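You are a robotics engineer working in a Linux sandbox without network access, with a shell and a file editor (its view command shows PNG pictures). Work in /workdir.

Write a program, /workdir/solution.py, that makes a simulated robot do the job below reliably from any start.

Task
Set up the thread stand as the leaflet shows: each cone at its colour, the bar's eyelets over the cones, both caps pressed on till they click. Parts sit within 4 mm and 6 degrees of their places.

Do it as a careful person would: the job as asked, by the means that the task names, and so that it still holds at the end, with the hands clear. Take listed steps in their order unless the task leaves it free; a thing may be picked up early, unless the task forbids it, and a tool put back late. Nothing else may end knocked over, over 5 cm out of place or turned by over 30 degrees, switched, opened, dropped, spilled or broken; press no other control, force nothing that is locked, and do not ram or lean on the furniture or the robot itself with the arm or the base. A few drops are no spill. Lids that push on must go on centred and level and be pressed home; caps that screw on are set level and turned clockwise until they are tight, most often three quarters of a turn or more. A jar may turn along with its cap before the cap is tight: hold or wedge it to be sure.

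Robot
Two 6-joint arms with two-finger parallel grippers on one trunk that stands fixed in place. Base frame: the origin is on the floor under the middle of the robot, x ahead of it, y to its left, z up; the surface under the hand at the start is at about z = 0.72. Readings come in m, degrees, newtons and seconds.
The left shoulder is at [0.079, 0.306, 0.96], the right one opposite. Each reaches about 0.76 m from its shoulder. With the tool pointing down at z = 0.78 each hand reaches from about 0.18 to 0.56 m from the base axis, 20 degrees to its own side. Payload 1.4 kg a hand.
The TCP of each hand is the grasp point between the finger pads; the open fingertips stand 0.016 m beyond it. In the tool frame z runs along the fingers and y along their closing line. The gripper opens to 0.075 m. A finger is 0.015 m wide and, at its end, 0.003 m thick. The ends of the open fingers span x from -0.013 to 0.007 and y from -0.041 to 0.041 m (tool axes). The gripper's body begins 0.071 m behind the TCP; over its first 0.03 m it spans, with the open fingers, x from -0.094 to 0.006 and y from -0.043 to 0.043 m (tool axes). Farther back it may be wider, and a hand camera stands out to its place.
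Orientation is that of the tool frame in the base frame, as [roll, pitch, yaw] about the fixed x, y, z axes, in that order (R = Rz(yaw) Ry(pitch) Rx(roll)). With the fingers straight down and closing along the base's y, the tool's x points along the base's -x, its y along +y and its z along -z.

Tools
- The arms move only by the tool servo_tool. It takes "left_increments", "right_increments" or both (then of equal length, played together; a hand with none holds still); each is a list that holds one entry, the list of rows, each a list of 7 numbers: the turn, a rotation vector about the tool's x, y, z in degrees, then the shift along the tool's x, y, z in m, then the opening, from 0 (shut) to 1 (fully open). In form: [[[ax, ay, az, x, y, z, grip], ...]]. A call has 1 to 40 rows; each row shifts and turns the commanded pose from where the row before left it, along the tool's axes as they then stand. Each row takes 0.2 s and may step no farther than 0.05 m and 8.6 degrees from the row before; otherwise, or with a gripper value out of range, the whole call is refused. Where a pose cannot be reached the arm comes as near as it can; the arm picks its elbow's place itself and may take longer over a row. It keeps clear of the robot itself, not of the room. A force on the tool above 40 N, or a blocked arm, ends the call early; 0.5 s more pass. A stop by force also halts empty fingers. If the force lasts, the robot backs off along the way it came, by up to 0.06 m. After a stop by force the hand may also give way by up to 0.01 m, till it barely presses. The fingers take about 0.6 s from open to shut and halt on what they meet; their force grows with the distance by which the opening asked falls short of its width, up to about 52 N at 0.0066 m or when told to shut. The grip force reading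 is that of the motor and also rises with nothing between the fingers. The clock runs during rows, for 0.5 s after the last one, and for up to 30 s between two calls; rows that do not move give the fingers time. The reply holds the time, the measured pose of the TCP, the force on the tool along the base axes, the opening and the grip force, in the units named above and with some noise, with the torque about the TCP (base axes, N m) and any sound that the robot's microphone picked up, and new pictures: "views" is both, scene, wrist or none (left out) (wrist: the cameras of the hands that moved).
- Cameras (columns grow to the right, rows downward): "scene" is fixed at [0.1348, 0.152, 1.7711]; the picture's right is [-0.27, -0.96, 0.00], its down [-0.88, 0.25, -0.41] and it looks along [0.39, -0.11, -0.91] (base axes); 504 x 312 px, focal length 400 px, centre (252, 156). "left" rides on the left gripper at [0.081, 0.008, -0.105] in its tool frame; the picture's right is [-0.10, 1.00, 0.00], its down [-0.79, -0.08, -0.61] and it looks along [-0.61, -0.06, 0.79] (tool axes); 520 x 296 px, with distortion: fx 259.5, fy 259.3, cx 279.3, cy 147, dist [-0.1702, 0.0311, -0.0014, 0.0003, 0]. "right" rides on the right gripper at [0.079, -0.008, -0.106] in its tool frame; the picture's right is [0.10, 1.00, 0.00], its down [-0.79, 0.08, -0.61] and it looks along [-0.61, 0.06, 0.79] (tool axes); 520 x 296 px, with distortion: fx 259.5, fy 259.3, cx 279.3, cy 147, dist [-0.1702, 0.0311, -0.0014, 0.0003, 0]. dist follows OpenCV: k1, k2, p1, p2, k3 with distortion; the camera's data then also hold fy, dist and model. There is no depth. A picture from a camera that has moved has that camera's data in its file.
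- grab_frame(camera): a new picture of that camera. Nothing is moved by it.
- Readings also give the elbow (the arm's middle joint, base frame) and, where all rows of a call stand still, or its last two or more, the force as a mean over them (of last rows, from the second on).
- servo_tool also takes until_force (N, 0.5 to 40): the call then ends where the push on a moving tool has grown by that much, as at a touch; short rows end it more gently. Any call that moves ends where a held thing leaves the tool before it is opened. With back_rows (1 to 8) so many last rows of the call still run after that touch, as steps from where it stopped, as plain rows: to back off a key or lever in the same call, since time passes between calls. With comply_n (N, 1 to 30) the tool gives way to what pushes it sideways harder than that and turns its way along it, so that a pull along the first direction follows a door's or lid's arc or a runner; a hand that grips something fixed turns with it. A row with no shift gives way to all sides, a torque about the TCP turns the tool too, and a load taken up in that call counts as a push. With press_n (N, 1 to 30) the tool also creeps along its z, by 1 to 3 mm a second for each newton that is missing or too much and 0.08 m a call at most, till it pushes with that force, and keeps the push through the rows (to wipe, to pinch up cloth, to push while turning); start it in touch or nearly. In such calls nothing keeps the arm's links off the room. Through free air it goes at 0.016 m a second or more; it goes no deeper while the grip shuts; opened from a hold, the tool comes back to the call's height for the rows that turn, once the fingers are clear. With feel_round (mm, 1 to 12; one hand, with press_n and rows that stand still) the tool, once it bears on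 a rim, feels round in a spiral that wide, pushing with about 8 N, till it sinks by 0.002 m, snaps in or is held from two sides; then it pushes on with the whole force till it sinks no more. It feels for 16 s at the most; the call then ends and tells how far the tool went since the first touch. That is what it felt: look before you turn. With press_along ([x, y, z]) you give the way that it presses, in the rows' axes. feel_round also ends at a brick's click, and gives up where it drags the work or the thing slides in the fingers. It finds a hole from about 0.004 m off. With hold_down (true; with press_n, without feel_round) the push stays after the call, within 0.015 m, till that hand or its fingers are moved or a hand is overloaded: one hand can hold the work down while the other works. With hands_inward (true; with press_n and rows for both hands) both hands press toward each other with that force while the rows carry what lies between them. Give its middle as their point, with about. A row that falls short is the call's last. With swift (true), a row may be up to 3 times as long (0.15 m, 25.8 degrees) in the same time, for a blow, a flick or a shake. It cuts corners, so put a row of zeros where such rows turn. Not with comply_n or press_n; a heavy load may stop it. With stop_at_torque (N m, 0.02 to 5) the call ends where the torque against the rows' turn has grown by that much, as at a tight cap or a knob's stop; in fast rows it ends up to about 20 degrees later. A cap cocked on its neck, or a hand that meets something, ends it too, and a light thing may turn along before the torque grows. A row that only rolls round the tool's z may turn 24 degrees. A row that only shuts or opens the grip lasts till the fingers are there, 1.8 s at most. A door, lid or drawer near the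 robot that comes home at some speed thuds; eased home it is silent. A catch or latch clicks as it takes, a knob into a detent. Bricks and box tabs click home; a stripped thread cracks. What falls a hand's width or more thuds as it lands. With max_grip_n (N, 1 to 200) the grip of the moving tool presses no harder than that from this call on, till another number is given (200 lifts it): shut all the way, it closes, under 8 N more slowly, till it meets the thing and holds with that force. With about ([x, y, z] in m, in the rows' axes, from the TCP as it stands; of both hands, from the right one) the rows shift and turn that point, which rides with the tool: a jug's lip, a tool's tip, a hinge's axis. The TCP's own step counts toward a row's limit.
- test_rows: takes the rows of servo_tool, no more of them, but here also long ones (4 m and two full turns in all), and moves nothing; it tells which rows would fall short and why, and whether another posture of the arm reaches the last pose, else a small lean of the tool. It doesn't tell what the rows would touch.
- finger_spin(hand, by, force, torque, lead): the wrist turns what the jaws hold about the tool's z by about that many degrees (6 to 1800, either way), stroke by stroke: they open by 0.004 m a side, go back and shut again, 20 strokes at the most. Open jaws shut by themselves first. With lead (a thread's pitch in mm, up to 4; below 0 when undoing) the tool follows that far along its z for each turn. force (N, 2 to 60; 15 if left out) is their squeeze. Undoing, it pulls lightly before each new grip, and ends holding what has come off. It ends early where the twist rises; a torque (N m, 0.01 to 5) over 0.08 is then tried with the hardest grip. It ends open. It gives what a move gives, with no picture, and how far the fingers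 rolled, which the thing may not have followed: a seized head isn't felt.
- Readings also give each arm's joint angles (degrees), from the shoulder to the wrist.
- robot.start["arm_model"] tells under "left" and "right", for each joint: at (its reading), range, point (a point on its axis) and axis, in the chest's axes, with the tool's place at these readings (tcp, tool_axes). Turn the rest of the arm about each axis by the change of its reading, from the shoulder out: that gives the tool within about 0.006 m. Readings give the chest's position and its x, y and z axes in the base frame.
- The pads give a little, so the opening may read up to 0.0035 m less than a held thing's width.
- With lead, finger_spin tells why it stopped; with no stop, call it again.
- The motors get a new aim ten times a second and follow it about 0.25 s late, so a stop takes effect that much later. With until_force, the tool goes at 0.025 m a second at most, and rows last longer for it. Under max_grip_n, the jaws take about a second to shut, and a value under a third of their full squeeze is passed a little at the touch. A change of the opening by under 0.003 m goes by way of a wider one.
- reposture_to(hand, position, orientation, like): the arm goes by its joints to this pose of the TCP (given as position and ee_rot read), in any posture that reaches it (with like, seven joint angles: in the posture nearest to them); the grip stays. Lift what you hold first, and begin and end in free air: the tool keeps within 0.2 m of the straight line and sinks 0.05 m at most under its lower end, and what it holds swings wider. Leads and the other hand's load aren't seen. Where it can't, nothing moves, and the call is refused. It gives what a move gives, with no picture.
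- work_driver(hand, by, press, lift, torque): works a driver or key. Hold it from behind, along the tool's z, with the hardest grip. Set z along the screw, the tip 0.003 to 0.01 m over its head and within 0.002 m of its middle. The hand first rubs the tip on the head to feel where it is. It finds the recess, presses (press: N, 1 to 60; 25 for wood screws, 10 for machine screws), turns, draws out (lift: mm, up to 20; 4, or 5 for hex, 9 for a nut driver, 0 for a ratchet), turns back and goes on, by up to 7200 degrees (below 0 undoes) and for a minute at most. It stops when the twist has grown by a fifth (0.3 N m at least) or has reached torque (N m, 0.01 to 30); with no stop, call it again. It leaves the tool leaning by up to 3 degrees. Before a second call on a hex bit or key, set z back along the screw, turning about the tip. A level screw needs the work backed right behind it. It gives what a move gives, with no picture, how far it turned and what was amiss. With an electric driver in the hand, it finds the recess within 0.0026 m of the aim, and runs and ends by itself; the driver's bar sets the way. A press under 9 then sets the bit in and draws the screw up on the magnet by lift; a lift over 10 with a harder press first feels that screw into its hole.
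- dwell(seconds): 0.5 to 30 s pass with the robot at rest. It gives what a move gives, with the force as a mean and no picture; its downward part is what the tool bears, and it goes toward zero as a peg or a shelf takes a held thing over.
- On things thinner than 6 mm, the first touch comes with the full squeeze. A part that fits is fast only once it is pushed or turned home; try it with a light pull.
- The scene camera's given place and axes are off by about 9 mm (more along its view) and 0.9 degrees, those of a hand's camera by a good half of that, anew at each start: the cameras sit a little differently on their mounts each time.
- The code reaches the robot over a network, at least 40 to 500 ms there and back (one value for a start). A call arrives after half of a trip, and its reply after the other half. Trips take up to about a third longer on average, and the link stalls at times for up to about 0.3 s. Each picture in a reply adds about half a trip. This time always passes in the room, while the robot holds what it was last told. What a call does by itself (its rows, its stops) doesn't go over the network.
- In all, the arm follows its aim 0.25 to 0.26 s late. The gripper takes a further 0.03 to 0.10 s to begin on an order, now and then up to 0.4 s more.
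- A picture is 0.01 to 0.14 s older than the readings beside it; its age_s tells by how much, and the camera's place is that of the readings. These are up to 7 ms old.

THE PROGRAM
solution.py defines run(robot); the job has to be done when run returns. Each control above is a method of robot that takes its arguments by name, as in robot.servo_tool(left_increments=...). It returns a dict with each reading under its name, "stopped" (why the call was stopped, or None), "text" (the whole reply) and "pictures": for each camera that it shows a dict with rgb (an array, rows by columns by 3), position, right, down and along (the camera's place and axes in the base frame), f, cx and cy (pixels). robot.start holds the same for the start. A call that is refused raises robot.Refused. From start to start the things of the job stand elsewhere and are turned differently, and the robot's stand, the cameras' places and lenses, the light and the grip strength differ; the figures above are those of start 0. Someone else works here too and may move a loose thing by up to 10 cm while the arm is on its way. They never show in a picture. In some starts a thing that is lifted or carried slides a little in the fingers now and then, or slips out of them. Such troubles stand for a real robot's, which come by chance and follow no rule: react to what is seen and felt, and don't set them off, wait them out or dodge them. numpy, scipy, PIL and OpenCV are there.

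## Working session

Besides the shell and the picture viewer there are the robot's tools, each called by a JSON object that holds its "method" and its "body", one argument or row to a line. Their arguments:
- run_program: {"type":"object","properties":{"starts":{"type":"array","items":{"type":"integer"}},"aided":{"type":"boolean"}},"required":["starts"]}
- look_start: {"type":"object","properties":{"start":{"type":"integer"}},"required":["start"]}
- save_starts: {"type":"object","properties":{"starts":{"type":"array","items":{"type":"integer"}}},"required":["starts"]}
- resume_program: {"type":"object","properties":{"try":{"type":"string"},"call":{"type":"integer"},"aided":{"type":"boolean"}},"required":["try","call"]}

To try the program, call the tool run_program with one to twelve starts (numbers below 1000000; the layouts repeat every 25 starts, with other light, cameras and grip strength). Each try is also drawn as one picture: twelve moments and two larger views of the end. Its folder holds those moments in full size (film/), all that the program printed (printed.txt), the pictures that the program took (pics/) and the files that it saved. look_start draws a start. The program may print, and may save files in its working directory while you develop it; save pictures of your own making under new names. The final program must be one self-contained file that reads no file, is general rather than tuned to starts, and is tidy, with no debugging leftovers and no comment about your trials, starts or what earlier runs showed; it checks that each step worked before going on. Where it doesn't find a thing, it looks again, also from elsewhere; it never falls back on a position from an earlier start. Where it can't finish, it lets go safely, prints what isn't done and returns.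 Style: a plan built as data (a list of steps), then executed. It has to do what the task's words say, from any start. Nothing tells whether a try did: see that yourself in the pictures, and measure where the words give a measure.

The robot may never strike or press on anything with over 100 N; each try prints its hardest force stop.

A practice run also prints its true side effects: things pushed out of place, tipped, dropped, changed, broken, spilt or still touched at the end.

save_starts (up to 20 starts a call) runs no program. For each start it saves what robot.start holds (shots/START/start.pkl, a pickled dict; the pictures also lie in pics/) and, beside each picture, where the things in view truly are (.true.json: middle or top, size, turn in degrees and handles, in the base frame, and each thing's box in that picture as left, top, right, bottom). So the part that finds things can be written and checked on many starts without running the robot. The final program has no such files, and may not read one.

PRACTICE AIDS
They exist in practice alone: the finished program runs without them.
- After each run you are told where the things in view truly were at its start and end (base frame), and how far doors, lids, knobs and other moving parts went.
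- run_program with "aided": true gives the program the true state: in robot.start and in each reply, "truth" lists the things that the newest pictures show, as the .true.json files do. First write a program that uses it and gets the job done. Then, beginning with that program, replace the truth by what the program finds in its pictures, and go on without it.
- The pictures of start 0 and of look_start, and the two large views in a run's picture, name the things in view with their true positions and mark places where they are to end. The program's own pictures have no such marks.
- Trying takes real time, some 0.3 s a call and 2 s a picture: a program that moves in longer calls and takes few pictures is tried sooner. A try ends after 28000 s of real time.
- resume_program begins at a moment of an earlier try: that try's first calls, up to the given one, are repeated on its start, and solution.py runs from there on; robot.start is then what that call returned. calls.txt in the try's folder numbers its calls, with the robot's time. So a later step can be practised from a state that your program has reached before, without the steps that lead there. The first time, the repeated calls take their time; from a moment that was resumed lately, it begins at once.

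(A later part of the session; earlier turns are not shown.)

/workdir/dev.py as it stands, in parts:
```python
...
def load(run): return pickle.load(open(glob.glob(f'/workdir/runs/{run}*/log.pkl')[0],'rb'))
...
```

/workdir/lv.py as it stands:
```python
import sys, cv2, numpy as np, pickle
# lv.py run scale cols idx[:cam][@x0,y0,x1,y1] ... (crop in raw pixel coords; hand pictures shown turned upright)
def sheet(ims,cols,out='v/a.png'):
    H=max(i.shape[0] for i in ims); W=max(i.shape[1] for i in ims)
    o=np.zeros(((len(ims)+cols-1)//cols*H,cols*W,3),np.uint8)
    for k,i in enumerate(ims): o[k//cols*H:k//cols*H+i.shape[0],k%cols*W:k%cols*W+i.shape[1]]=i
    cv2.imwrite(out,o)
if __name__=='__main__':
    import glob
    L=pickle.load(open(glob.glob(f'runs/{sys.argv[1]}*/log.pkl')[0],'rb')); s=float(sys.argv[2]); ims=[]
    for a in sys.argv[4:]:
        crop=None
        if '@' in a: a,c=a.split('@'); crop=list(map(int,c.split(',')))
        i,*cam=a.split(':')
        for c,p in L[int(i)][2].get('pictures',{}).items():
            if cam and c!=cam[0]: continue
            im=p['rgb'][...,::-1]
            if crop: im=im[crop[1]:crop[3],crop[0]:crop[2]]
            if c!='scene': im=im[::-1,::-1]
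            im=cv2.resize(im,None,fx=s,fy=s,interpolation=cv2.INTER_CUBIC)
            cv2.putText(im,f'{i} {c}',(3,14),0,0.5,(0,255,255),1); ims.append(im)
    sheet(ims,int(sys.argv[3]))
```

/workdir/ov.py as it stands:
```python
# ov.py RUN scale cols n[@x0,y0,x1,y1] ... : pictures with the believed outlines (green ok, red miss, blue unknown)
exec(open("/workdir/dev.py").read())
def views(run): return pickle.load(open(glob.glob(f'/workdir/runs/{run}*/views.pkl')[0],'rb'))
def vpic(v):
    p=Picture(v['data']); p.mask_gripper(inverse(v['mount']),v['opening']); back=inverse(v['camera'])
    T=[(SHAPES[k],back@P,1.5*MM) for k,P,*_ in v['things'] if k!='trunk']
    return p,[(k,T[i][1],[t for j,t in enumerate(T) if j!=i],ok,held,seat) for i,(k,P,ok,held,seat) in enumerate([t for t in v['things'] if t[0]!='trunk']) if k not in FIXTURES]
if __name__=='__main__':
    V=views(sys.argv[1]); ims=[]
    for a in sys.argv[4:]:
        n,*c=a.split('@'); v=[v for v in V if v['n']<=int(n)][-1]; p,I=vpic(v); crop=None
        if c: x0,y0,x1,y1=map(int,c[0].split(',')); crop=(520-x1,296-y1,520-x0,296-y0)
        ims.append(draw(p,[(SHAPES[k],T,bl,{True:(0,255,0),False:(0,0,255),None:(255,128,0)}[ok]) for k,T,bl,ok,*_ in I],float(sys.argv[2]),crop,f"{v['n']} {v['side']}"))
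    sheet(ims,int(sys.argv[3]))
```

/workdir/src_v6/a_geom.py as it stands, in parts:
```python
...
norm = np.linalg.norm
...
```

View /workdir/runs/026_start109/film.png

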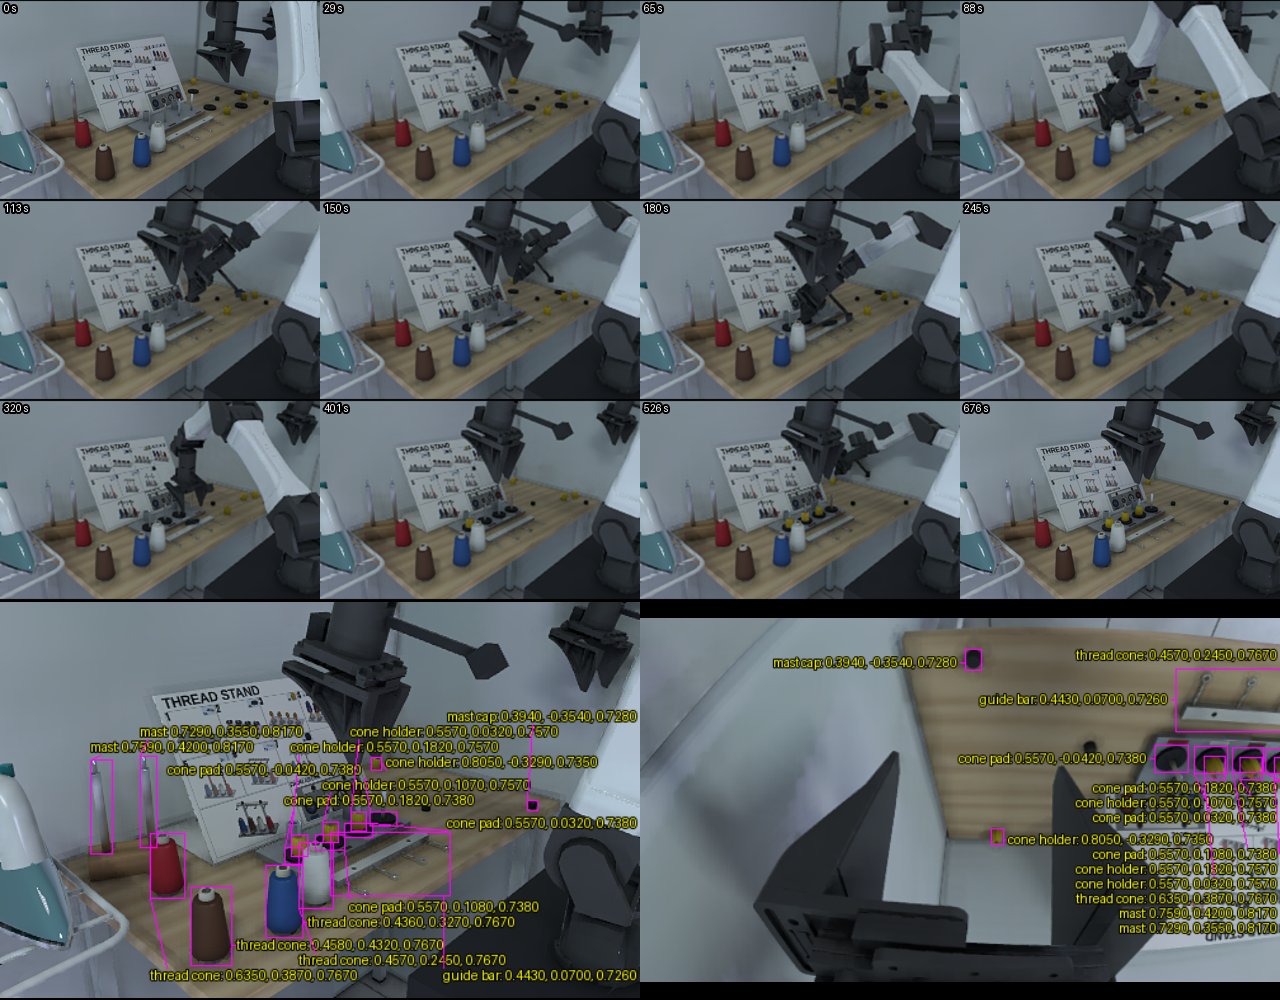

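```bash
cd /workdir; python rl.py 026_start109 137-146 | cut -c1-330; python ov.py 026_start109 2 2 138 139 144 148; cat src/b_shapes.py | sed -n 1,334p | grep -n -i "holder\|FINGER\|def hand_balls\|def fingers_shape" 
```

```text
137 t=525.7 right 28 rows {'views': 'wrist'} [0.7621, -0.3588, 0.8024] [-4.2, 72.3, 0.0, 53.8, -9.1, 83.6, -36.3] F [-11.88, 1.33, 2.95] op 0.0432 0.0 []
138 t=530.5 right 19 rows {'views': 'wrist'} [0.7856, -0.3536, 0.7566] [-3.5, 90.4, 0.0, 26.6, 0.7, 84.4, -36.0] F [-13.28, 0.29, 3.9] op 0.0432 0.0 []
139 t=534.9 right 17 rows {'views': 'wrist'} [0.7895, -0.3542, 0.7633] [-3.6, 91.3, 0.0, 23.9, 1.4, 84.1, -36.0] F [-13.07, 0.47, 5.08] op 0.0432 0.0 []
140 t=568.2 right 14 rows {'views': 'wrist'} [0.654, -0.3355, 0.8793] [-3.1, 56.3, 0.0, 48.7, 39.6, 91.2, 0.3] F [13.84, -1.11, 0.22] op 0.075 0.0 []
141 t=573.5 right 17 rows {'views': 'wrist'} [0.7652, -0.3377, 0.796] [-0.9, 80.0, 0.0, 34.1, 8.3, 101.3, 7.5] F [-2.78, -0.6, 1.61] op 0.075 0.1 []
142 t=580.5 right 23 rows {'views': 'none'} [0.3009, -0.3329, 1.007] [-7.4, -12.1, 0.0, 108.7, 66.4, 90.5, 0.0] F [4.05, -0.63, 2.18] op 0.075 0.0 []
143 t=615.5 right 22 rows {'views': 'wrist'} [0.7612, -0.3445, 0.7983] [-3.8, 72.7, 0.0, 52.9, -7.2, 97.9, 36.0] F [-10.36, 0.14, 3.06] op 0.0431 0.1 []
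144 t=620.1 right 19 rows {'views': 'wrist'} [0.7825, -0.3537, 0.7551] [-4.6, 88.9, 0.0, 29.6, -0.2, 97.2, 35.7] F [-15.5, 1.89, 3.81] op 0.0431 0.1 []
145 t=622.2 right 2 rows {'max_grip_n': 7, 'views': 'none'} [0.7839, -0.3542, 0.7527] [-4.7, 90.4, 0.0, 27.2, 0.5, 97.0, 35.7] F [-6.8, 1.39, 2.78] op 0.0312 5.4 []
146 t=623.4 right 17 rows {'views': 'none'} [0.7904, -0.3523, 0.7645] [-4.5, 90.4, 0.0, 26.1, -0.6, 97.0, 35.8] F [14.5, -0.8, -4.5] op 0.0204 1.0 ['stopped in row 3 (right hand): the held thing left the tool; the commanded pose is now the measured one']
167:def holder_shape():
258:    'base': base_shape(), 'pad': pad_shape(), 'holder': holder_shape(), 'mast': mast_shape(),
266:PITCHES = {'holder': (0, 91.7, 180), 'mast': (0, 90), 'cap': (0, 90, 180), **dict.fromkeys(CONES, (0, 96))}
270:          for kind, pitches in {'pad': (25, 60), 'holder': (30, 60, 120, 150), 'cap': (45, 135),
289:# One finger's corners in the tool frame, y counted from its pad.
290:FINGER = np.array([(-54.9, 2.7, -40.7), (-17.85, 0.15, 0.75), (-4.5, 0.1, 15.7), (6.2, 0, 15.6),
292:FINGER_ROOT = np.array([(7.5, 24, -60), (0, 28, -75), (-90, 20, -75), (-90, 4, -70)])
296:def both_fingers(corners, opening):
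300:def fingers_shape(opening):
302:    for corners, way in zip(both_fingers(FINGER, opening), (1, -1)):
313:def hand_balls(opening):
316:    for corners in both_fingers(np.r_[FINGER, FINGER_ROOT], opening):
```

View /workdir/v/a.png

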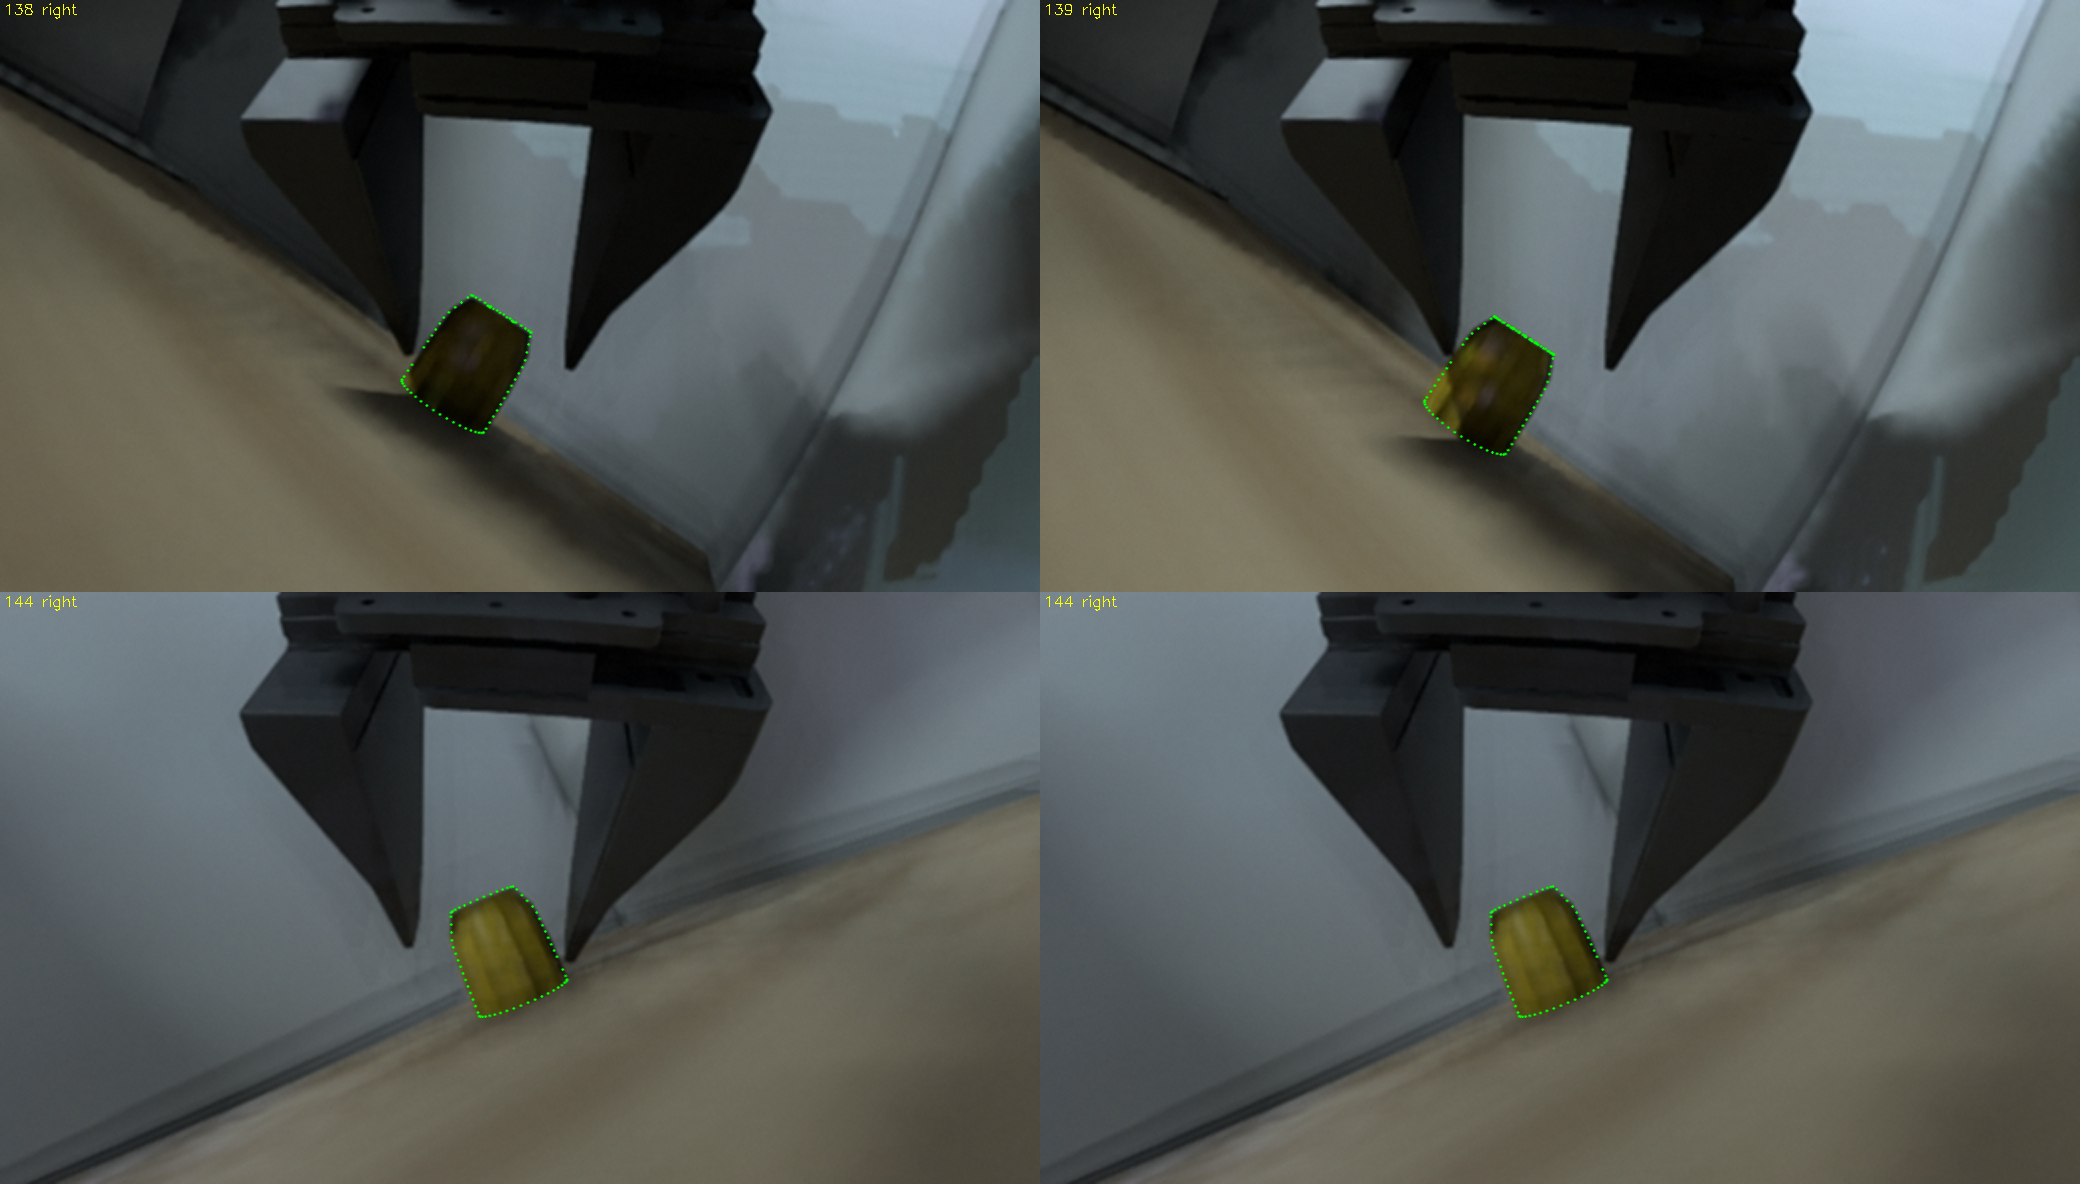

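```bash
cd /workdir; sed -n 120,334p src/b_shapes.py; cat syn.py; cat dev.py; cat ck.py
```

```text
        constant = (offset ** 2).sum(2) - radius ** 2
        nearest = np.clip(-linear / np.maximum(square, 1e-12), first, last)
        least = np.min([(square * t + 2 * linear) * t + constant for t in (first, last, nearest)], 0)
        return hidden | ((first < last) & (least < 0)).any(0)

    def distance(self, points):
        """How far the points lie outside the solid."""
        height, offset, length = self.cylindrical(points)
        radius = self.frusta[:, 6:7] + (self.frusta[:, 7:8] - self.frusta[:, 6:7]) * np.clip(height / length, 0, 1)
        radial, axial = norm(offset, axis=2) - radius, np.abs(height - length / 2) - length / 2
        gaps = [np.stack([radial, axial, radial * 0 - 1], -1)]
        gaps += [np.maximum(low - points, points - high)[None] for low, high in self.boxes]
        gaps = np.concatenate(gaps)
        return (norm(np.maximum(gaps, 0), axis=2) + np.minimum(gaps.max(2), 0)).min(0)


SPINDLES = (112.5, 37.5, -37.5, -112.5)
SOCKETS = (75.0, -75.0)
SOCKET_X, LABEL_X = 55.7, -34.8
PLATE, PAD, SOCKET_TOP, SPINDLE_TOP = 14.0, 8.0, 46.8, 81.6
SHOULDER, MAST_TOP, BAR = 164.6, 185.6, 11.8
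THREADS = ('blue', 'brown', 'white', 'red')


def base_shape():
    shape = Shape()
    shape.box((-42.2, -149.7, 0), (71, 149.7, PLATE - 0.6))
    shape.rectangle(-42.2, 71, -149.7, 149.7, PLATE - 0.6, (20, 50))
    for y in SPINDLES:
        shape.rectangle(LABEL_X - 4.4, LABEL_X + 4.4, y - 17.9, y + 17.9, PLATE + 0.1, (3, 10))
        shape.lathe(0, y, [(4, PLATE), (4, 78.3), (1.7, SPINDLE_TOP)], 5, bare=(0, 1))
    for y in SOCKETS:
        shape.lathe(SOCKET_X, y, [(12.4, PLATE), (12.4, SOCKET_TOP)], 4, sharp=(1,))
        shape.ring((SOCKET_X, y, SOCKET_TOP), 6.85, 14)
    shape.paint('plate', [(x, y, PLATE) for x in (-30, -10, 20) for y in (-140, -75, 0, 75, 140)])
    shape.paint('vivid', [(LABEL_X, y + dy, PLATE) for y in SPINDLES for dy in (-10, 0, 10)])
    return shape.done()


def pad_shape():
    shape = Shape()
    shape.lathe(0, 0, [(25.8, 0.1), (25.8, 7.4)], 2.5)
    shape.ring((0, 0, 7.4), 5.6, 10)
    shape.paint('black', [(17 * np.cos(a), 17 * np.sin(a), 4) for a in np.arange(8) * np.pi / 4])
    return shape.done()


def holder_shape():
    shape = Shape()
    shape.lathe(0, 0, [(13.45, 0), (12.8, 21.6), (9.8, 29.9)], 2, sharp=(2,))
    shape.ring((0, 0, 29.9), 4.3, 12)
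    shape.paint('yellow', [(x, y, 12) for x in (-5, 5) for y in (-5, 5)] + [(0, 0, 6), (0, 0, 18)])
    return shape.done()


def cone_shape(colour):
    shape = Shape()
    shape.lathe(0, 0, [(18.3, 0), (25.4, 10.8), (18, 80.6), (14.7, 84.4), (9.6, 84.4), (8.95, 93.8)], 3.5, sharp=(4, 5))
    shape.ring((0, 0, 93.8), 5.8, 14)
    shape.paint(colour, [(x, y, z) for x in (-8, 8) for y in (-8, 8) for z in (16, 36, 56)])
    return shape.done()


MAST = np.array([(6.85, 0), (6.85, SHOULDER), (3.4, SHOULDER), (3.4, 183), (1.4, MAST_TOP)])
RACK_SEATS = [(0, 36, 4), (0, -36, 4)]


def rack_shape(masts):
    """The wooden block that the masts stand in."""
    shape = Shape()
    shape.box((-30, -65, 0), (30, 65, 36))
    shape.rectangle(-30, 30, -65, 65, 36, (8, 24))
    for a in (-1, 1):
        shape.line((30 * a, -65 * a, 0), (30 * a, 65 * a, 0), 24, faces=[(a, 0, 0), -UP], sharp=False)
        for b in (-1, 1):
            shape.line((30 * a, 65 * b, 0), (30 * a, 65 * b, 36), 7, faces=[(a, 0, 0), (0, b, 0)])
    shape.paint('wood', [(x, y, 22) for x in (-14, 14) for y in (-50, -15, 15, 50)])
    for x, y, z in RACK_SEATS[:masts]:
        shape.lathe(x, y, MAST + (0, z), 4, bare=(2, 3))
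    return shape.done()


def mast_shape():
    shape = Shape()
    shape.lathe(0, 0, MAST, 3, bare=(2, 3))
    shape.paint('steel', [(0, 0, z) for z in range(60, 161, 20)])
    return shape.done()


def bar_shape():
    shape = Shape()
    shape.box((-11, -125, 0), (11, 125, 11.6))
    shape.rectangle(-11, 11, -125, 125, 11.6, (5, 40))
    for a in (-1, 1):
        shape.line((11 * a, -125 * a, 0), (11 * a, 125 * a, 0), 30, faces=[(a, 0, 0), -UP], sharp=False)
    for y in SOCKETS:
        shape.ring((0, y, 11.6), 4.05, 14)
    for y in SPINDLES:
        shape.rod((-12, y, 6.2), (-48, y, 6.2), 1.1, 1.1, 7)
        shape.lathe(-56, y, [(5.9, 5.85), (5.9, 6.55)], 4)
    shape.paint('white', [(0, y, 8) for y in (-118, -95, -50, -25, 0, 25, 50, 95, 118)])
    return shape.done()


def cap_shape():
    shape = Shape()
    shape.lathe(0, 0, [(9.6, 0), (9.7, 11), (8.6, 14.3), (5.5, 16)], 1.6)
    shape.paint('black', [(x, y, 8) for x in (-3, 3) for y in (-3, 3)])
    return shape.done()


def leaflet_shape():
    """The leaning card, and the space under it that no hand gets into."""
    shape = Shape()
    shape.box((0, -211, -8), (305, 211, 0))
    shape.box((0, -150, -260), (305, 150, 0))
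    for y in (-210, 210):
        shape.line((15, y, 0), (285, y, 0), 34)
    return shape.done()


def boxes_shape(*boxes):
    shape = Shape()
    for low, high in boxes:
        shape.box(low, high)
    return shape.done()


def resting(shape, pitch):
    """The shape's pose on a level surface, pitched by so many degrees, with its middle over the origin."""
    pose = turn(Y, pitch * DEG) @ shift(-shape.middle[2] * UP)
    return raised(pose, -apply(pose, shape.skin)[:, 2].min())


CONES = tuple(colour + ' cone' for colour in THREADS)
RACKS = ('rack', 'rack with one mast', 'rack with two masts')
OBLONG = ('bar', *RACKS)
SHAPES = {
    'base': base_shape(), 'pad': pad_shape(), 'holder': holder_shape(), 'mast': mast_shape(),
    'bar': bar_shape(), 'cap': cap_shape(),
    **{cone: cone_shape(colour) for cone, colour in zip(CONES, THREADS)},
    **{rack: rack_shape(masts) for masts, rack in enumerate(RACKS)},
    'leaflet': leaflet_shape(),
    'walls': boxes_shape(((-600, -700, -100), (400, -502, 600)), ((288, -700, -100), (400, 700, 600)),
                         ((-250, 490, -100), (400, 700, 350))),
}
PITCHES = {'holder': (0, 91.7, 180), 'mast': (0, 90), 'cap': (0, 90, 180), **dict.fromkeys(CONES, (0, 96))}
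STANCES = {kind: [resting(shape, pitch) for pitch in PITCHES.get(kind, (0,))]
           for kind, shape in SHAPES.items() if len(shape.skin)}
SLANTS = {kind: [resting(SHAPES[kind], pitch) for pitch in pitches]
          for kind, pitches in {'pad': (25, 60), 'holder': (30, 60, 120, 150), 'cap': (45, 135),
                                'mast': (30, 150), **dict.fromkeys(CONES, (35, 70, 120))}.items()}
LEAFLET_PLACES = shift([(0.089, y * MM, 0) for y in range(-50, 51)]) @ turn(Y, -60 * DEG)
TABLE_TOP = np.array([(-0.195, -0.502), (0.288, 0.41)])
PLATE_AREA = np.array([(-0.057, -0.165), (0.092, 0.165)])

# Brightness and hues against the table's: the middle and the half width.
COLOURS = {
    'plate': ((0.05, -0.15, -0.32), (0.3, 0.05, 0.08)),
    'black': ((-1.15, -0.15, -0.32), (0.35, 0.08, 0.12)),
    'yellow': ((-0.4, 0.06, 1.15), (0.5, 0.12, 0.5)),
    'blue': ((-0.5, -0.46, -0.9), (0.45, 0.16, 0.28)),
    'brown': ((-0.85, 0.16, 0.04), (0.4, 0.11, 0.17)),
    'white': ((0.2, -0.11, -0.24), (0.4, 0.05, 0.09)),
    'red': ((-0.7, 0.95, 0.15), (0.45, 0.35, 0.2)),
    'wood': ((-0.08, 0.08, 0.11), (0.42, 0.07, 0.1)),
    'steel': ((0.0, -0.06, -0.17), (0.4, 0.09, 0.18)),
}

# One finger's corners in the tool frame, y counted from its pad.
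FINGER = np.array([(-54.9, 2.7, -40.7), (-17.85, 0.15, 0.75), (-4.5, 0.1, 15.7), (6.2, 0, 15.6),
                   (6.75, 2.7, 15.9), (6.9, 7.45, -11.6), (7.15, 23.2, -49.8)])
FINGER_ROOT = np.array([(7.5, 24, -60), (0, 28, -75), (-90, 20, -75), (-90, 4, -70)])
PALM = np.array([(7, -50, -56), (7, 50, -56), (7, 70, -100), (7, -70, -100)])


def both_fingers(corners, opening):
    return [(corners + (0, opening / 2 / MM, 0)) * (1, side, 1) for side in (1, -1)]


def fingers_shape(opening):
    shape = Shape()
    for corners, way in zip(both_fingers(FINGER, opening), (1, -1)):
        for a, b, count in zip(corners, corners[1:], (10, 8, 4, 2, 10, 14)):
            shape.line(*[a + 0.06 * (b - a), b - 0.06 * (b - a)][::way], count)
    return shape.done()


def beads(path, radius):
    return [(*p, radius) for a, b in zip(path, path[1:]) for p in np.linspace(a, b, int(norm(b - a) / 11) + 2)]


@functools.cache
def hand_balls(opening):
    """Balls (x, y, z, radius) that fill the gripper and its camera, in the tool frame."""
    balls = []
    for corners in both_fingers(np.r_[FINGER, FINGER_ROOT], opening):
        for path in ((2, 1, 0, 10), (3, 4, 5, 6, 7, 8), (2, 5), (1, 6), (3, 1)):
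            balls += beads(corners[list(path)], 0)
    balls += beads(np.array([(-93, 42, -72), (5, 42, -72), (5, -42, -72), (-93, -42, -72)]), 1)
    balls += [(x, y, -85, 14) for x in (-80, -56, -32, -8) for y in (-32, 0, 32)]
    balls += [(-44, 0, -125, 38), (-44, 0, -166, 42), (80, 0, -106, 19), (50, 0, -112, 8), (20, 0, -118, 8)]
    return np.unique(np.round(balls, 1), axis=0) * MM


COARSE_HAND = np.array([(0, 0, -10, 42), (-40, 0, -70, 65), (-44, 0, -150, 50), (80, 0, -106, 25)]) * MM


@functools.cache
def hand_shape(opening):
    """The gripper as it hides things from the other hand's camera."""
    half = opening / 2 / MM
    return boxes_shape(((-18, -half - 8, -12), (7, half + 8, 16)), ((-55, -half - 20, -42), (7, half + 20, -12)),
                       ((-94, -half - 28, -200), (7, half + 28, -42)), ((7, -20, -125), (98, 20, -88)))

exec(open("/workdir/t12.py").read().split("if __name__")[0])
BASES=pickle.load(open('/workdir/bases.pkl','rb'))
LEAF={9:12,16:16}
def synth(s,seed=0):
    d=pickle.load(open(f'/workdir/shots/{s}/start.pkl','rb')); ff=Scene.find_fingers; Scene.find_fingers=lambda *a:None
    J=Job(type('R',(),{'start':d})); Scene.find_fingers=ff; S=J.scene; rng=np.random.default_rng(seed*100+s); th={}
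    for a in S.arms:
        if seed: a.errors[:6]=rng.normal(0,2*DEG,6)
        a.q=REST*(np.sign(a.root[1,3]),1,1,1,1,1); a.refresh()
    for f in glob.glob(f'/workdir/shots/{s}/pics/*.true.json'):
        for t in json.load(open(f))['things']: th[(t['name'],tuple(t['centre']))]=t
    z=spread(0,0); S.base=S.add('base',None,shift((*BASES[s][:2],TABLE)),z)
    S.leaflet=S.add('leaflet',S.base,LEAFLET_PLACES[50+LEAF.get(s,0)],z); S.add('walls',S.base,np.eye(4),z); S.threads=np.eye(4)
    cones=list(CONES); masts=[]
    for (n,c),t in th.items():
        P=shift((*c[:2],TABLE)); k={'cone pad':'pad','cone holder':'holder','mast cap':'cap'}.get(n)
        if n=='thread cone': k=cones.pop(0)
        if n=='guide bar': k='bar'; P=P@turn(Z,(t['yaw']+90)*DEG)@shift((0.0255,0,0))
        if n=='mast': masts.append(np.array(c[:2]))
        if k: S.add(k,None,P,z).sightings=5
    if len(masts)==2:
        r=S.add('rack',None,shift((*(masts[0]+masts[1])/2,TABLE))@turn(Z,bearing(masts[0]-masts[1])-np.pi/2),z)
        for seat in RACK_SEATS: S.add('mast',r,shift(np.array(seat)*MM),z).sightings=5
    return J
def plan_brief(J,limit=0.8):
    S=J.scene; out=[]
    for stage in PLAN:
        n=0
        while steps:=[s for s in stage if (s.part,s.index) not in J.seated]:
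            n+=1; have=[s for s in steps if S.loose(J.kind_for(s))]
            m,step=J.choose(have) if have else (None,steps[0])
            if m is None or m.thing is None or n>9:
                if have: out.append(f'FAIL {step.part} {[apply(inverse(S.base.pose),place_of(t.pose))[:2]/MM for t in S.loose(J.kind_for(step))]}')
                direct=True; t=(S.loose(J.kind_for(step)) or [S.add(J.kind_for(step),None,np.eye(4),spread(0,0))])[0]
            else:
                direct=m.spot is None; t=m.thing
                if m.cost>limit or not direct: out.append(f"{step.part}{step.index}{'' if direct else 'R'} c{m.cost:.2f}"+(f" g{GRIPS[t.kind].index(m.grip)}" if m.grip in GRIPS[t.kind] else ' drag'))
            if direct: t.parent,t.local=J.carrier(step); t.seat=step; J.seated[step.part,step.index]=t
            else: t.parent,t.local=None,m.spot
    return '; '.join(out)
if __name__=='__main__':
    for s in (map(int,sys.argv[2:]) if sys.argv[2:] else range(25)):
        J=synth(s,int(sys.argv[1])); print(s,J.scene.lacking(),plan_brief(J),flush=True)
import glob,pickle,json,sys,os,time
for _f in sorted(glob.glob('/workdir/src/[a-y]_*.py')): exec(compile(open(_f).read(),_f,'exec'))
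np.set_printoptions(suppress=True,linewidth=170,precision=2)
from lv import sheet
U=np.array([1e3]*3+[1/DEG]*3)
def load(run): return pickle.load(open(glob.glob(f'/workdir/runs/{run}*/log.pkl')[0],'rb'))
def draw(pic,items,s=2,crop=None,text=''):
    im=cv2.resize(pic.rgb.astype(np.uint8)[...,::-1],None,fx=s,fy=s,interpolation=cv2.INTER_CUBIC)
    for shape,T,*o in items:
        col=o[1] if len(o)>1 else (0,255,0)
        for u in pic.outline(shape,T,o[0] if o else ())[1]: cv2.circle(im,tuple(np.round(((u+.5)*s-.5)*8).astype(int)),6,col,-1,cv2.LINE_AA,3)
    if crop is not None:
        x0,y0,x1,y1=[int(max(0,c*s)) for c in crop]; im=im[y0:y1,x0:x1]
    im=np.ascontiguousarray(im[::-1,::-1]); cv2.putText(im,text,(3,14),0,0.5,(0,255,255),1); return im
exec(open("/workdir/dev.py").read())
class _U(pickle.Unpickler):
    def persistent_load(s, i): return None if i == 'robot' else globals()[i[6:]]
def ck(run,n):
    J=_U(open(glob.glob(f'/workdir/runs/{run}*/ck/{n}.pkl')[0],'rb')).load(); S=J.scene
    for t in [t for t in S.things if t.kind=='trunk']: S.remove(t)
    if not hasattr(S,'leaflet'): S.leaflet=[t for t in S.things if t.kind=='leaflet'][0]; S.leaflet_votes=-100*np.abs(place_of(LEAFLET_PLACES)[:,Y]); S.leaflet.local=LEAFLET_PLACES[50]
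    S.album=[]
    return J
```

```bash
cd /workdir; cat > t46.py <<'E'
exec(open("/workdir/dev.py").read())
BASES=pickle.load(open('/workdir/bases.pkl','rb'))
import collections
R=collections.defaultdict(list)
for s in range(25):
    th={}
    for f in glob.glob(f'/workdir/shots/{s}/pics/*.true.json'):
        for t in json.load(open(f))['things']: th[(t['name'],tuple(t['centre']))]=t
    b=np.array(BASES[s][:2])
    for (n,c),t in th.items():
        c=np.array(c); sh=np.array([0.079,0.306*np.sign(c[1]-b[1]),0.96])
        R[n].append((s,*(c[:2]-b),norm(c-sh),*c[:2]))
for n,v in R.items():
    v=np.array(v); print(n,len(v),'rel x',v[:,1].min().round(3),v[:,1].max().round(3),'rel y',v[:,2].min().round(3),v[:,2].max().round(3))
    o=np.argsort(-v[:,3])[:8]; print('   far',[(int(a[0]),round(a[3],3),round(a[4],3),round(a[5],3)) for a in v[o]])
    print('   relx sorted',np.round(np.sort(v[:,1])[::-1][:14],3))
print({s:tuple(np.round(BASES[s][:2],3)) for s in range(25)})
E
python t46.py | sed 's/np.float64//g'
```

```text
cone pad 100 rel x -0.167 0.238 rel y -0.476 -0.149
   far [(19, (0.711), (0.75), (-0.3)), (24, (0.69), (0.708), (-0.465)), (9, (0.674), (0.708), (-0.249)), (20, (0.671), (0.705), (-0.352)), (8, (0.66), (0.691), (-0.382)), (3, (0.66), (0.695), (-0.28)), (8, (0.658), (0.672), (-0.464)), (0, (0.655), (0.689), (-0.33))]
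   relx sorted [0.24 0.23 0.22 0.21 0.2  0.2  0.19 0.18 0.18 0.17 0.17 0.17 0.16 0.15]
cone holder 100 rel x -0.184 0.239 rel y -0.472 -0.127
   far [(9, (0.747), (0.79), (-0.354)), (13, (0.714), (0.748), (-0.197)), (7, (0.707), (0.746), (-0.235)), (12, (0.701), (0.739), (-0.239)), (15, (0.691), (0.729), (-0.368)), (6, (0.67), (0.709), (-0.345)), (16, (0.665), (0.703), (-0.352)), (24, (0.658), (0.697), (-0.302))]
   relx sorted [0.24 0.23 0.23 0.22 0.21 0.21 0.2  0.2  0.2  0.19 0.19 0.18 0.18 0.18]
thread cone 100 rel x -0.167 0.078 rel y 0.14 0.398
   far [(9, (0.594), (0.635), (0.387)), (19, (0.548), (0.59), (0.268)), (19, (0.532), (0.56), (0.184)), (17, (0.524), (0.559), (0.388)), (7, (0.517), (0.556), (0.361)), (6, (0.515), (0.556), (0.307)), (13, (0.512), (0.54), (0.418)), (13, (0.509), (0.549), (0.332))]
   relx sorted [0.08 0.05 0.05 0.05 0.05 0.04 0.04 0.04 0.04 0.04 0.04 0.03 0.03 0.03]
mast 50 rel x 0.094 0.202 rel y 0.261 0.362
   far [(9, (0.704), (0.759), (0.42)), (19, (0.682), (0.743), (0.243)), (9, (0.667), (0.729), (0.355)), (19, (0.653), (0.716), (0.31)), (11, (0.634), (0.692), (0.379)), (11, (0.632), (0.695), (0.307)), (6, (0.631), (0.69), (0.236)), (6, (0.62), (0.682), (0.308))]
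   relx sorted [0.2  0.19 0.19 0.18 0.18 0.18 0.18 0.17 0.17 0.17 0.17 0.17 0.17 0.17]
guide bar 25 rel x -0.132 -0.106 rel y -0.09 0.08
   far [(13, (0.543), (0.437), (0.029)), (14, (0.532), (0.395), (0.052)), (19, (0.515), (0.43), (0.011)), (15, (0.51), (0.394), (0.019)), (12, (0.499), (0.386), (0.011)), (4, (0.498), (0.399), (-0.005)), (2, (0.496), (0.379), (0.012)), (11, (0.488), (0.392), (-0.014))]
   relx sorted [-0.11 -0.11 -0.11 -0.11 -0.11 -0.11 -0.11 -0.11 -0.11 -0.11 -0.11 -0.12 -0.12 -0.12]
mast cap 25 rel x -0.177 0.031 rel y -0.466 -0.211
   far [(4, (0.522), (0.538), (-0.394)), (7, (0.468), (0.481), (-0.245)), (15, (0.458), (0.452), (-0.437)), (24, (0.456), (0.468), (-0.362)), (18, (0.447), (0.454), (-0.38)), (20, (0.442), (0.447), (-0.383)), (12, (0.434), (0.438), (-0.229)), (17, (0.432), (0.443), (-0.324))]
   relx sorted [ 0.03 -0.03 -0.04 -0.04 -0.04 -0.05 -0.05 -0.06 -0.06 -0.06 -0.07 -0.08 -0.08 -0.1 ]
{0: ((0.507), (0.02)), 1: ((0.457), (-0.03)), 2: ((0.507), (0.02)), 3: ((0.457), (0.02)), 4: ((0.507), (0.02)), 5: ((0.457), (0.02)), 6: ((0.507), (-0.03)), 7: ((0.507), (0.02)), 8: ((0.457), (-0.03)), 9: ((0.557), (0.07)), 10: ((0.457), (0.02)), 11: ((0.507), (0.02)), 12: ((0.507), (0.02)), 13: ((0.557), (0.07)), 14: ((0.507), (0.07)), 15: ((0.507), (0.02)), 16: ((0.507), (0.02)), 17: ((0.507), (0.02)), 18: ((0.507), (0.02)), 19: ((0.557), (-0.03)), 20: ((0.507), (0.02)), 21: ((0.507), (0.02)), 22: ((0.457), (0.02)), 23: ((0.457), (0.02)), 24: ((0.507), (-0.03))}
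```

```bash
cd /workdir; sed -n 1,119p src/b_shapes.py; cat sub.py; cat x4.py; cat t42.py
```

```text
# ---------------------------------------------------------------- shapes (built in mm, kept in m)

class Shape:
    """A solid made of boxes and turned bodies, with the edges that a camera sees of it, running anticlockwise."""

    def __init__(self):
        self.points, self.tangents, self.faces, self.sharp = [], [], [], []
        self.boxes, self.frusta, self.flanks = [], [], []
        self.probes = []

    def edge(self, points, tangents, faces=np.zeros((2, 3)), sharp=True):
        """Edge points between two faces; one that isn't sharp shows only on the silhouette."""
        count = len(points)
        self.points += list(np.asarray(points) * MM)
        self.tangents += list(np.broadcast_to(tangents, (count, 3)))
        self.faces += list(np.broadcast_to(faces, (count, 2, 3)))
        self.sharp += [sharp] * count

    def line(self, a, b, count, **looks):
        a, b = np.array(a, float), np.array(b, float)
        self.edge(a + np.outer((np.arange(count) + 0.5) / count, b - a), (b - a) / norm(b - a), **looks)

    def rectangle(self, x0, x1, y0, y1, z, counts):
        corners = [(x0, y0, z), (x1, y0, z), (x1, y1, z), (x0, y1, z)]
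        for i in range(4):
            self.line(corners[i - 1], corners[i], counts[(i + 1) % 2])

    def box(self, low, high):
        self.boxes.append((np.array(low) * MM, np.array(high) * MM))

    def ring(self, middle, radius, count, slopes=((0, 0), (0, 0)), sharp=True):
        angle = (np.arange(count) + 0.5) * 2 * np.pi / count
        out = np.c_[np.cos(angle), np.sin(angle), 0 * angle]
        faces = np.stack([out * dz - UP * dr for dr, dz in slopes], 1)
        self.edge(np.array(middle) + radius * out, np.cross(UP, out), faces, sharp)

    def rod(self, a, b, radius_a, radius_b, count=0):
        """A frustum, with so many points on each of its two flanks."""
        frustum = np.r_[a, b, radius_a, radius_b] * MM
        self.frusta.append(frustum)
        self.flanks += [np.r_[frustum, (i + 0.5) / count] for i in range(count)]

    def lathe(self, x, y, profile, pitch, sharp=(), bare=()):
        """An upright turned body; its profile runs upward, and its points lie pitch apart."""
        steps = np.diff(np.r_[[(0, profile[0][1])], profile, [(0, profile[-1][1])]], axis=0)
        for i, (radius, z) in enumerate(profile):
            if i not in bare:
                self.ring((x, y, z), radius, max(6, round(2 * np.pi * radius / pitch)), steps[i:i + 2], i in sharp)
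        for (r0, z0), (r1, z1) in zip(profile, profile[1:]):
            if z1 > z0:
                self.rod((x, y, z0), (x, y, z1), r0, r1, round((z1 - z0) / pitch))

    def paint(self, colour, points):
        """Points that show this colour from any side."""
        self.probes.append((colour, np.array(points) * MM))

    def done(self):
        self.points, self.tangents = np.reshape(self.points, (-1, 3)), np.reshape(self.tangents, (-1, 3))
        self.faces, self.sharp = np.reshape(self.faces, (-1, 2, 3)), np.array(self.sharp, bool)
        self.frusta, self.flanks = np.reshape(self.frusta, (-1, 8)), np.reshape(self.flanks, (-1, 9))
        self.boxes = np.reshape(self.boxes, (-1, 2, 3))
        self.skin = np.concatenate([self.points] + [self.grazing(np.array(eye))[0]
                                                    for eye in ((9.0, 0.1, 1), (0.1, 9.0, 1))])
        self.hull = np.r_[np.zeros((1, 3)), self.skin[::max(1, len(self.skin) // 70)]]
        corners = np.r_[self.skin, self.boxes.reshape(-1, 3), self.frusta[:, :6].reshape(-1, 3)]
        self.low, self.high = corners.min(0), corners.max(0)
        self.middle = (self.low + self.high) / 2
        self.size = norm(corners - self.middle, axis=1).max()
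        return self

    def grazing(self, eye):
        """Where the sight lines from eye touch the flanks of the turned bodies."""
        a, b, ra, rb, share = np.split(self.flanks, [3, 6, 7, 8], 1)
        length = norm(b - a, axis=1, keepdims=True)
        axis = (b - a) / length
        height = ((eye - a) * axis).sum(1, keepdims=True)
        toward = eye - a - height * axis
        distance = norm(toward, axis=1, keepdims=True) + 1e-9
        cosine = (ra + (rb - ra) * height / length) / distance
        ok = np.tile(np.abs(cosine[:, 0]) < 0.95, 2)
        side = np.sqrt(np.maximum(1 - cosine ** 2, 0)) * np.cross(axis, toward)
        out = np.stack([cosine * toward + side, cosine * toward - side]) / distance
        along = b - a + (rb - ra) * out
        return (a + ra * out + share * along).reshape(-1, 3)[ok], (along / length * [[[1]], [[-1]]]).reshape(-1, 3)[ok]

    def edges(self, eye):
        """The edge points that are seen from eye, and their tangents."""
        facing = np.einsum('nfk,nk->nf', self.faces, eye - self.points) >= 0
        shown = (facing.sum(1) == 1) | (facing.all(1) & self.sharp)
        points, tangents = self.grazing(eye)
        points, tangents = np.r_[self.points[shown], points], np.r_[self.tangents[shown], tangents]
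        free = ~self.hides(eye, points, -0.3 * MM)
        return points[free], tangents[free]

    def cylindrical(self, points):
        """For each frustum: the points' heights along it and offsets from its axis, and its length."""
        a, b = self.frusta[:, None, :3], self.frusta[:, None, 3:6]
        length = norm(b - a, axis=2)
        axis = (b - a) / length[..., None]
        height = ((points - a) * axis).sum(2)
        return height, points - a - height[..., None] * axis, length

    def hides(self, eye, points, margin):
        """Which of the points lie behind the solid, grown by margin."""
        hidden = np.zeros(len(points), bool)
        sight = eye - points + 1e-12
        for low, high in self.boxes:
            a, b = (low - margin - points) / sight, (high + margin - points) / sight
            hidden |= np.minimum(a, b).max(1, initial=0) < np.maximum(a, b).min(1, initial=1)
        height, offset, length = self.cylindrical(points)
        eye_height, eye_offset, _ = self.cylindrical(eye[None])
        climb, drift = eye_height - height + 1e-12, eye_offset - offset
        a, b = (-margin - height) / climb, (length + margin - height) / climb
        first, last = np.maximum(np.minimum(a, b), 0), np.minimum(np.maximum(a, b), 1)
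        taper = (self.frusta[:, 7:8] - self.frusta[:, 6:7]) / length
        radius, growth = self.frusta[:, 6:7] + margin + taper * height, taper * climb
        square = (drift ** 2).sum(2) - growth ** 2
        linear = (offset * drift).sum(2) - radius * growth
def sub(f,a,b):
    s=open('/workdir/src/'+f).read(); assert s.count(a)==1,(f,a,s.count(a)); open('/workdir/src/'+f,'w').write(s.replace(a,b))

# forced drops at random (experiment)
_start=int(os.getcwd().split('start')[-1]); _r=np.random.default_rng(_start)
DROPS={k:[int(_r.integers(n)),_r.uniform(0.15,1)] for k,n in dict(pad=4,holder=4,cone=4,mast=2,bar=1,cap=2).items() if _r.uniform()<0.6}
if RESUME: DROPS={k:v for k,v in DROPS.items() if k in os.environ.get('KEEP','')}
_travel=Mover.travel; _trace=Mover.trace
def _travel2(self,arm,*a,**k):
    _G['drop']=None
    if arm.held is not None and (kind:=arm.held.kind.split()[-1]) in DROPS:
        DROPS[kind][0]-=1
        if DROPS[kind][0]<0: _G['drop']=DROPS.pop(kind)[1]
    try: _travel(self,arm,*a,**k)
    finally: _G['drop']=None
def _trace2(self,arm,path,free,snap):
    share=_G.pop('drop',None)
    if not share: return _trace(self,arm,path,free,snap)
    P=place_of(forward(np.array(path))[:,6]); d=np.r_[0,np.cumsum(norm(np.diff(P,axis=0),axis=1))]; k=min(len(path)-1,max(2,int(np.searchsorted(d,share*d[-1]))))
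    _trace(self,arm,path[:k],False,False); arm.grip=min(1,(arm.opening+0.014)/WIDEST); _trace(self,arm,path[k:k+1],False,False); self.set_grip(arm,0)
    _say(None,'FORCED DROP',arm.held.kind,'%.2f'%share,apply(inverse(self.scene.base.pose),place_of(arm.held.pose))/MM); arm.adrift=True
    raise Mishap('the held thing left the tool')
Mover.travel=_travel2; Mover.trace=_trace2
_do=Job.do_stage
def _do2(self,stage):
    need={'holder':'pad','cone':'holder'}.get(stage[0].part)
    if need: stage=[s for s in stage if (need,s.index) in self.seated]
    try: _do(self,stage)
    except Stuck as e:
        _say(None,'STUCK',e); print('STUCK',e)
        if stage[0].part in('mast','bar','cap'): raise
        self.scene.leads.clear()
        for k in WANTED:
            if k.endswith(stage[0].part): WANTED[k]=min(WANTED[k],self.scene.count(k))
Job.do_stage=_do2
exec(open("/workdir/ck.py").read())
J=ck(sys.argv[1],int(sys.argv[2])); S=J.scene
for st in PLAN:
    steps=J.open_steps(st)
    if steps: break
for t in S.loose():
    if t.kind.endswith(steps[0].part): print(t.kind,apply(inverse(S.base.pose),t.middle)/MM,(inverse(S.base.pose)@t.pose)[:3,2],t.sightings,t.tries)
t0=time.time(); m,step=J.choose(steps); print(step[:2],'%.2f'%m.cost,m.grip,'%.0fs'%(time.time()-t0))
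if m.thing: print(m.arm.side,'tilt',np.arccos(-m.hold[2,2])/DEG,'tool z',(m.pick@m.hold)[:3,2],'y',(m.pick@m.hold)[:3,1],None if m.spot is None else (place_of(m.spot),lean(m.spot)/DEG))
import resource; print('peak MB',resource.getrusage(resource.RUSAGE_SELF).ru_maxrss//1024)
```

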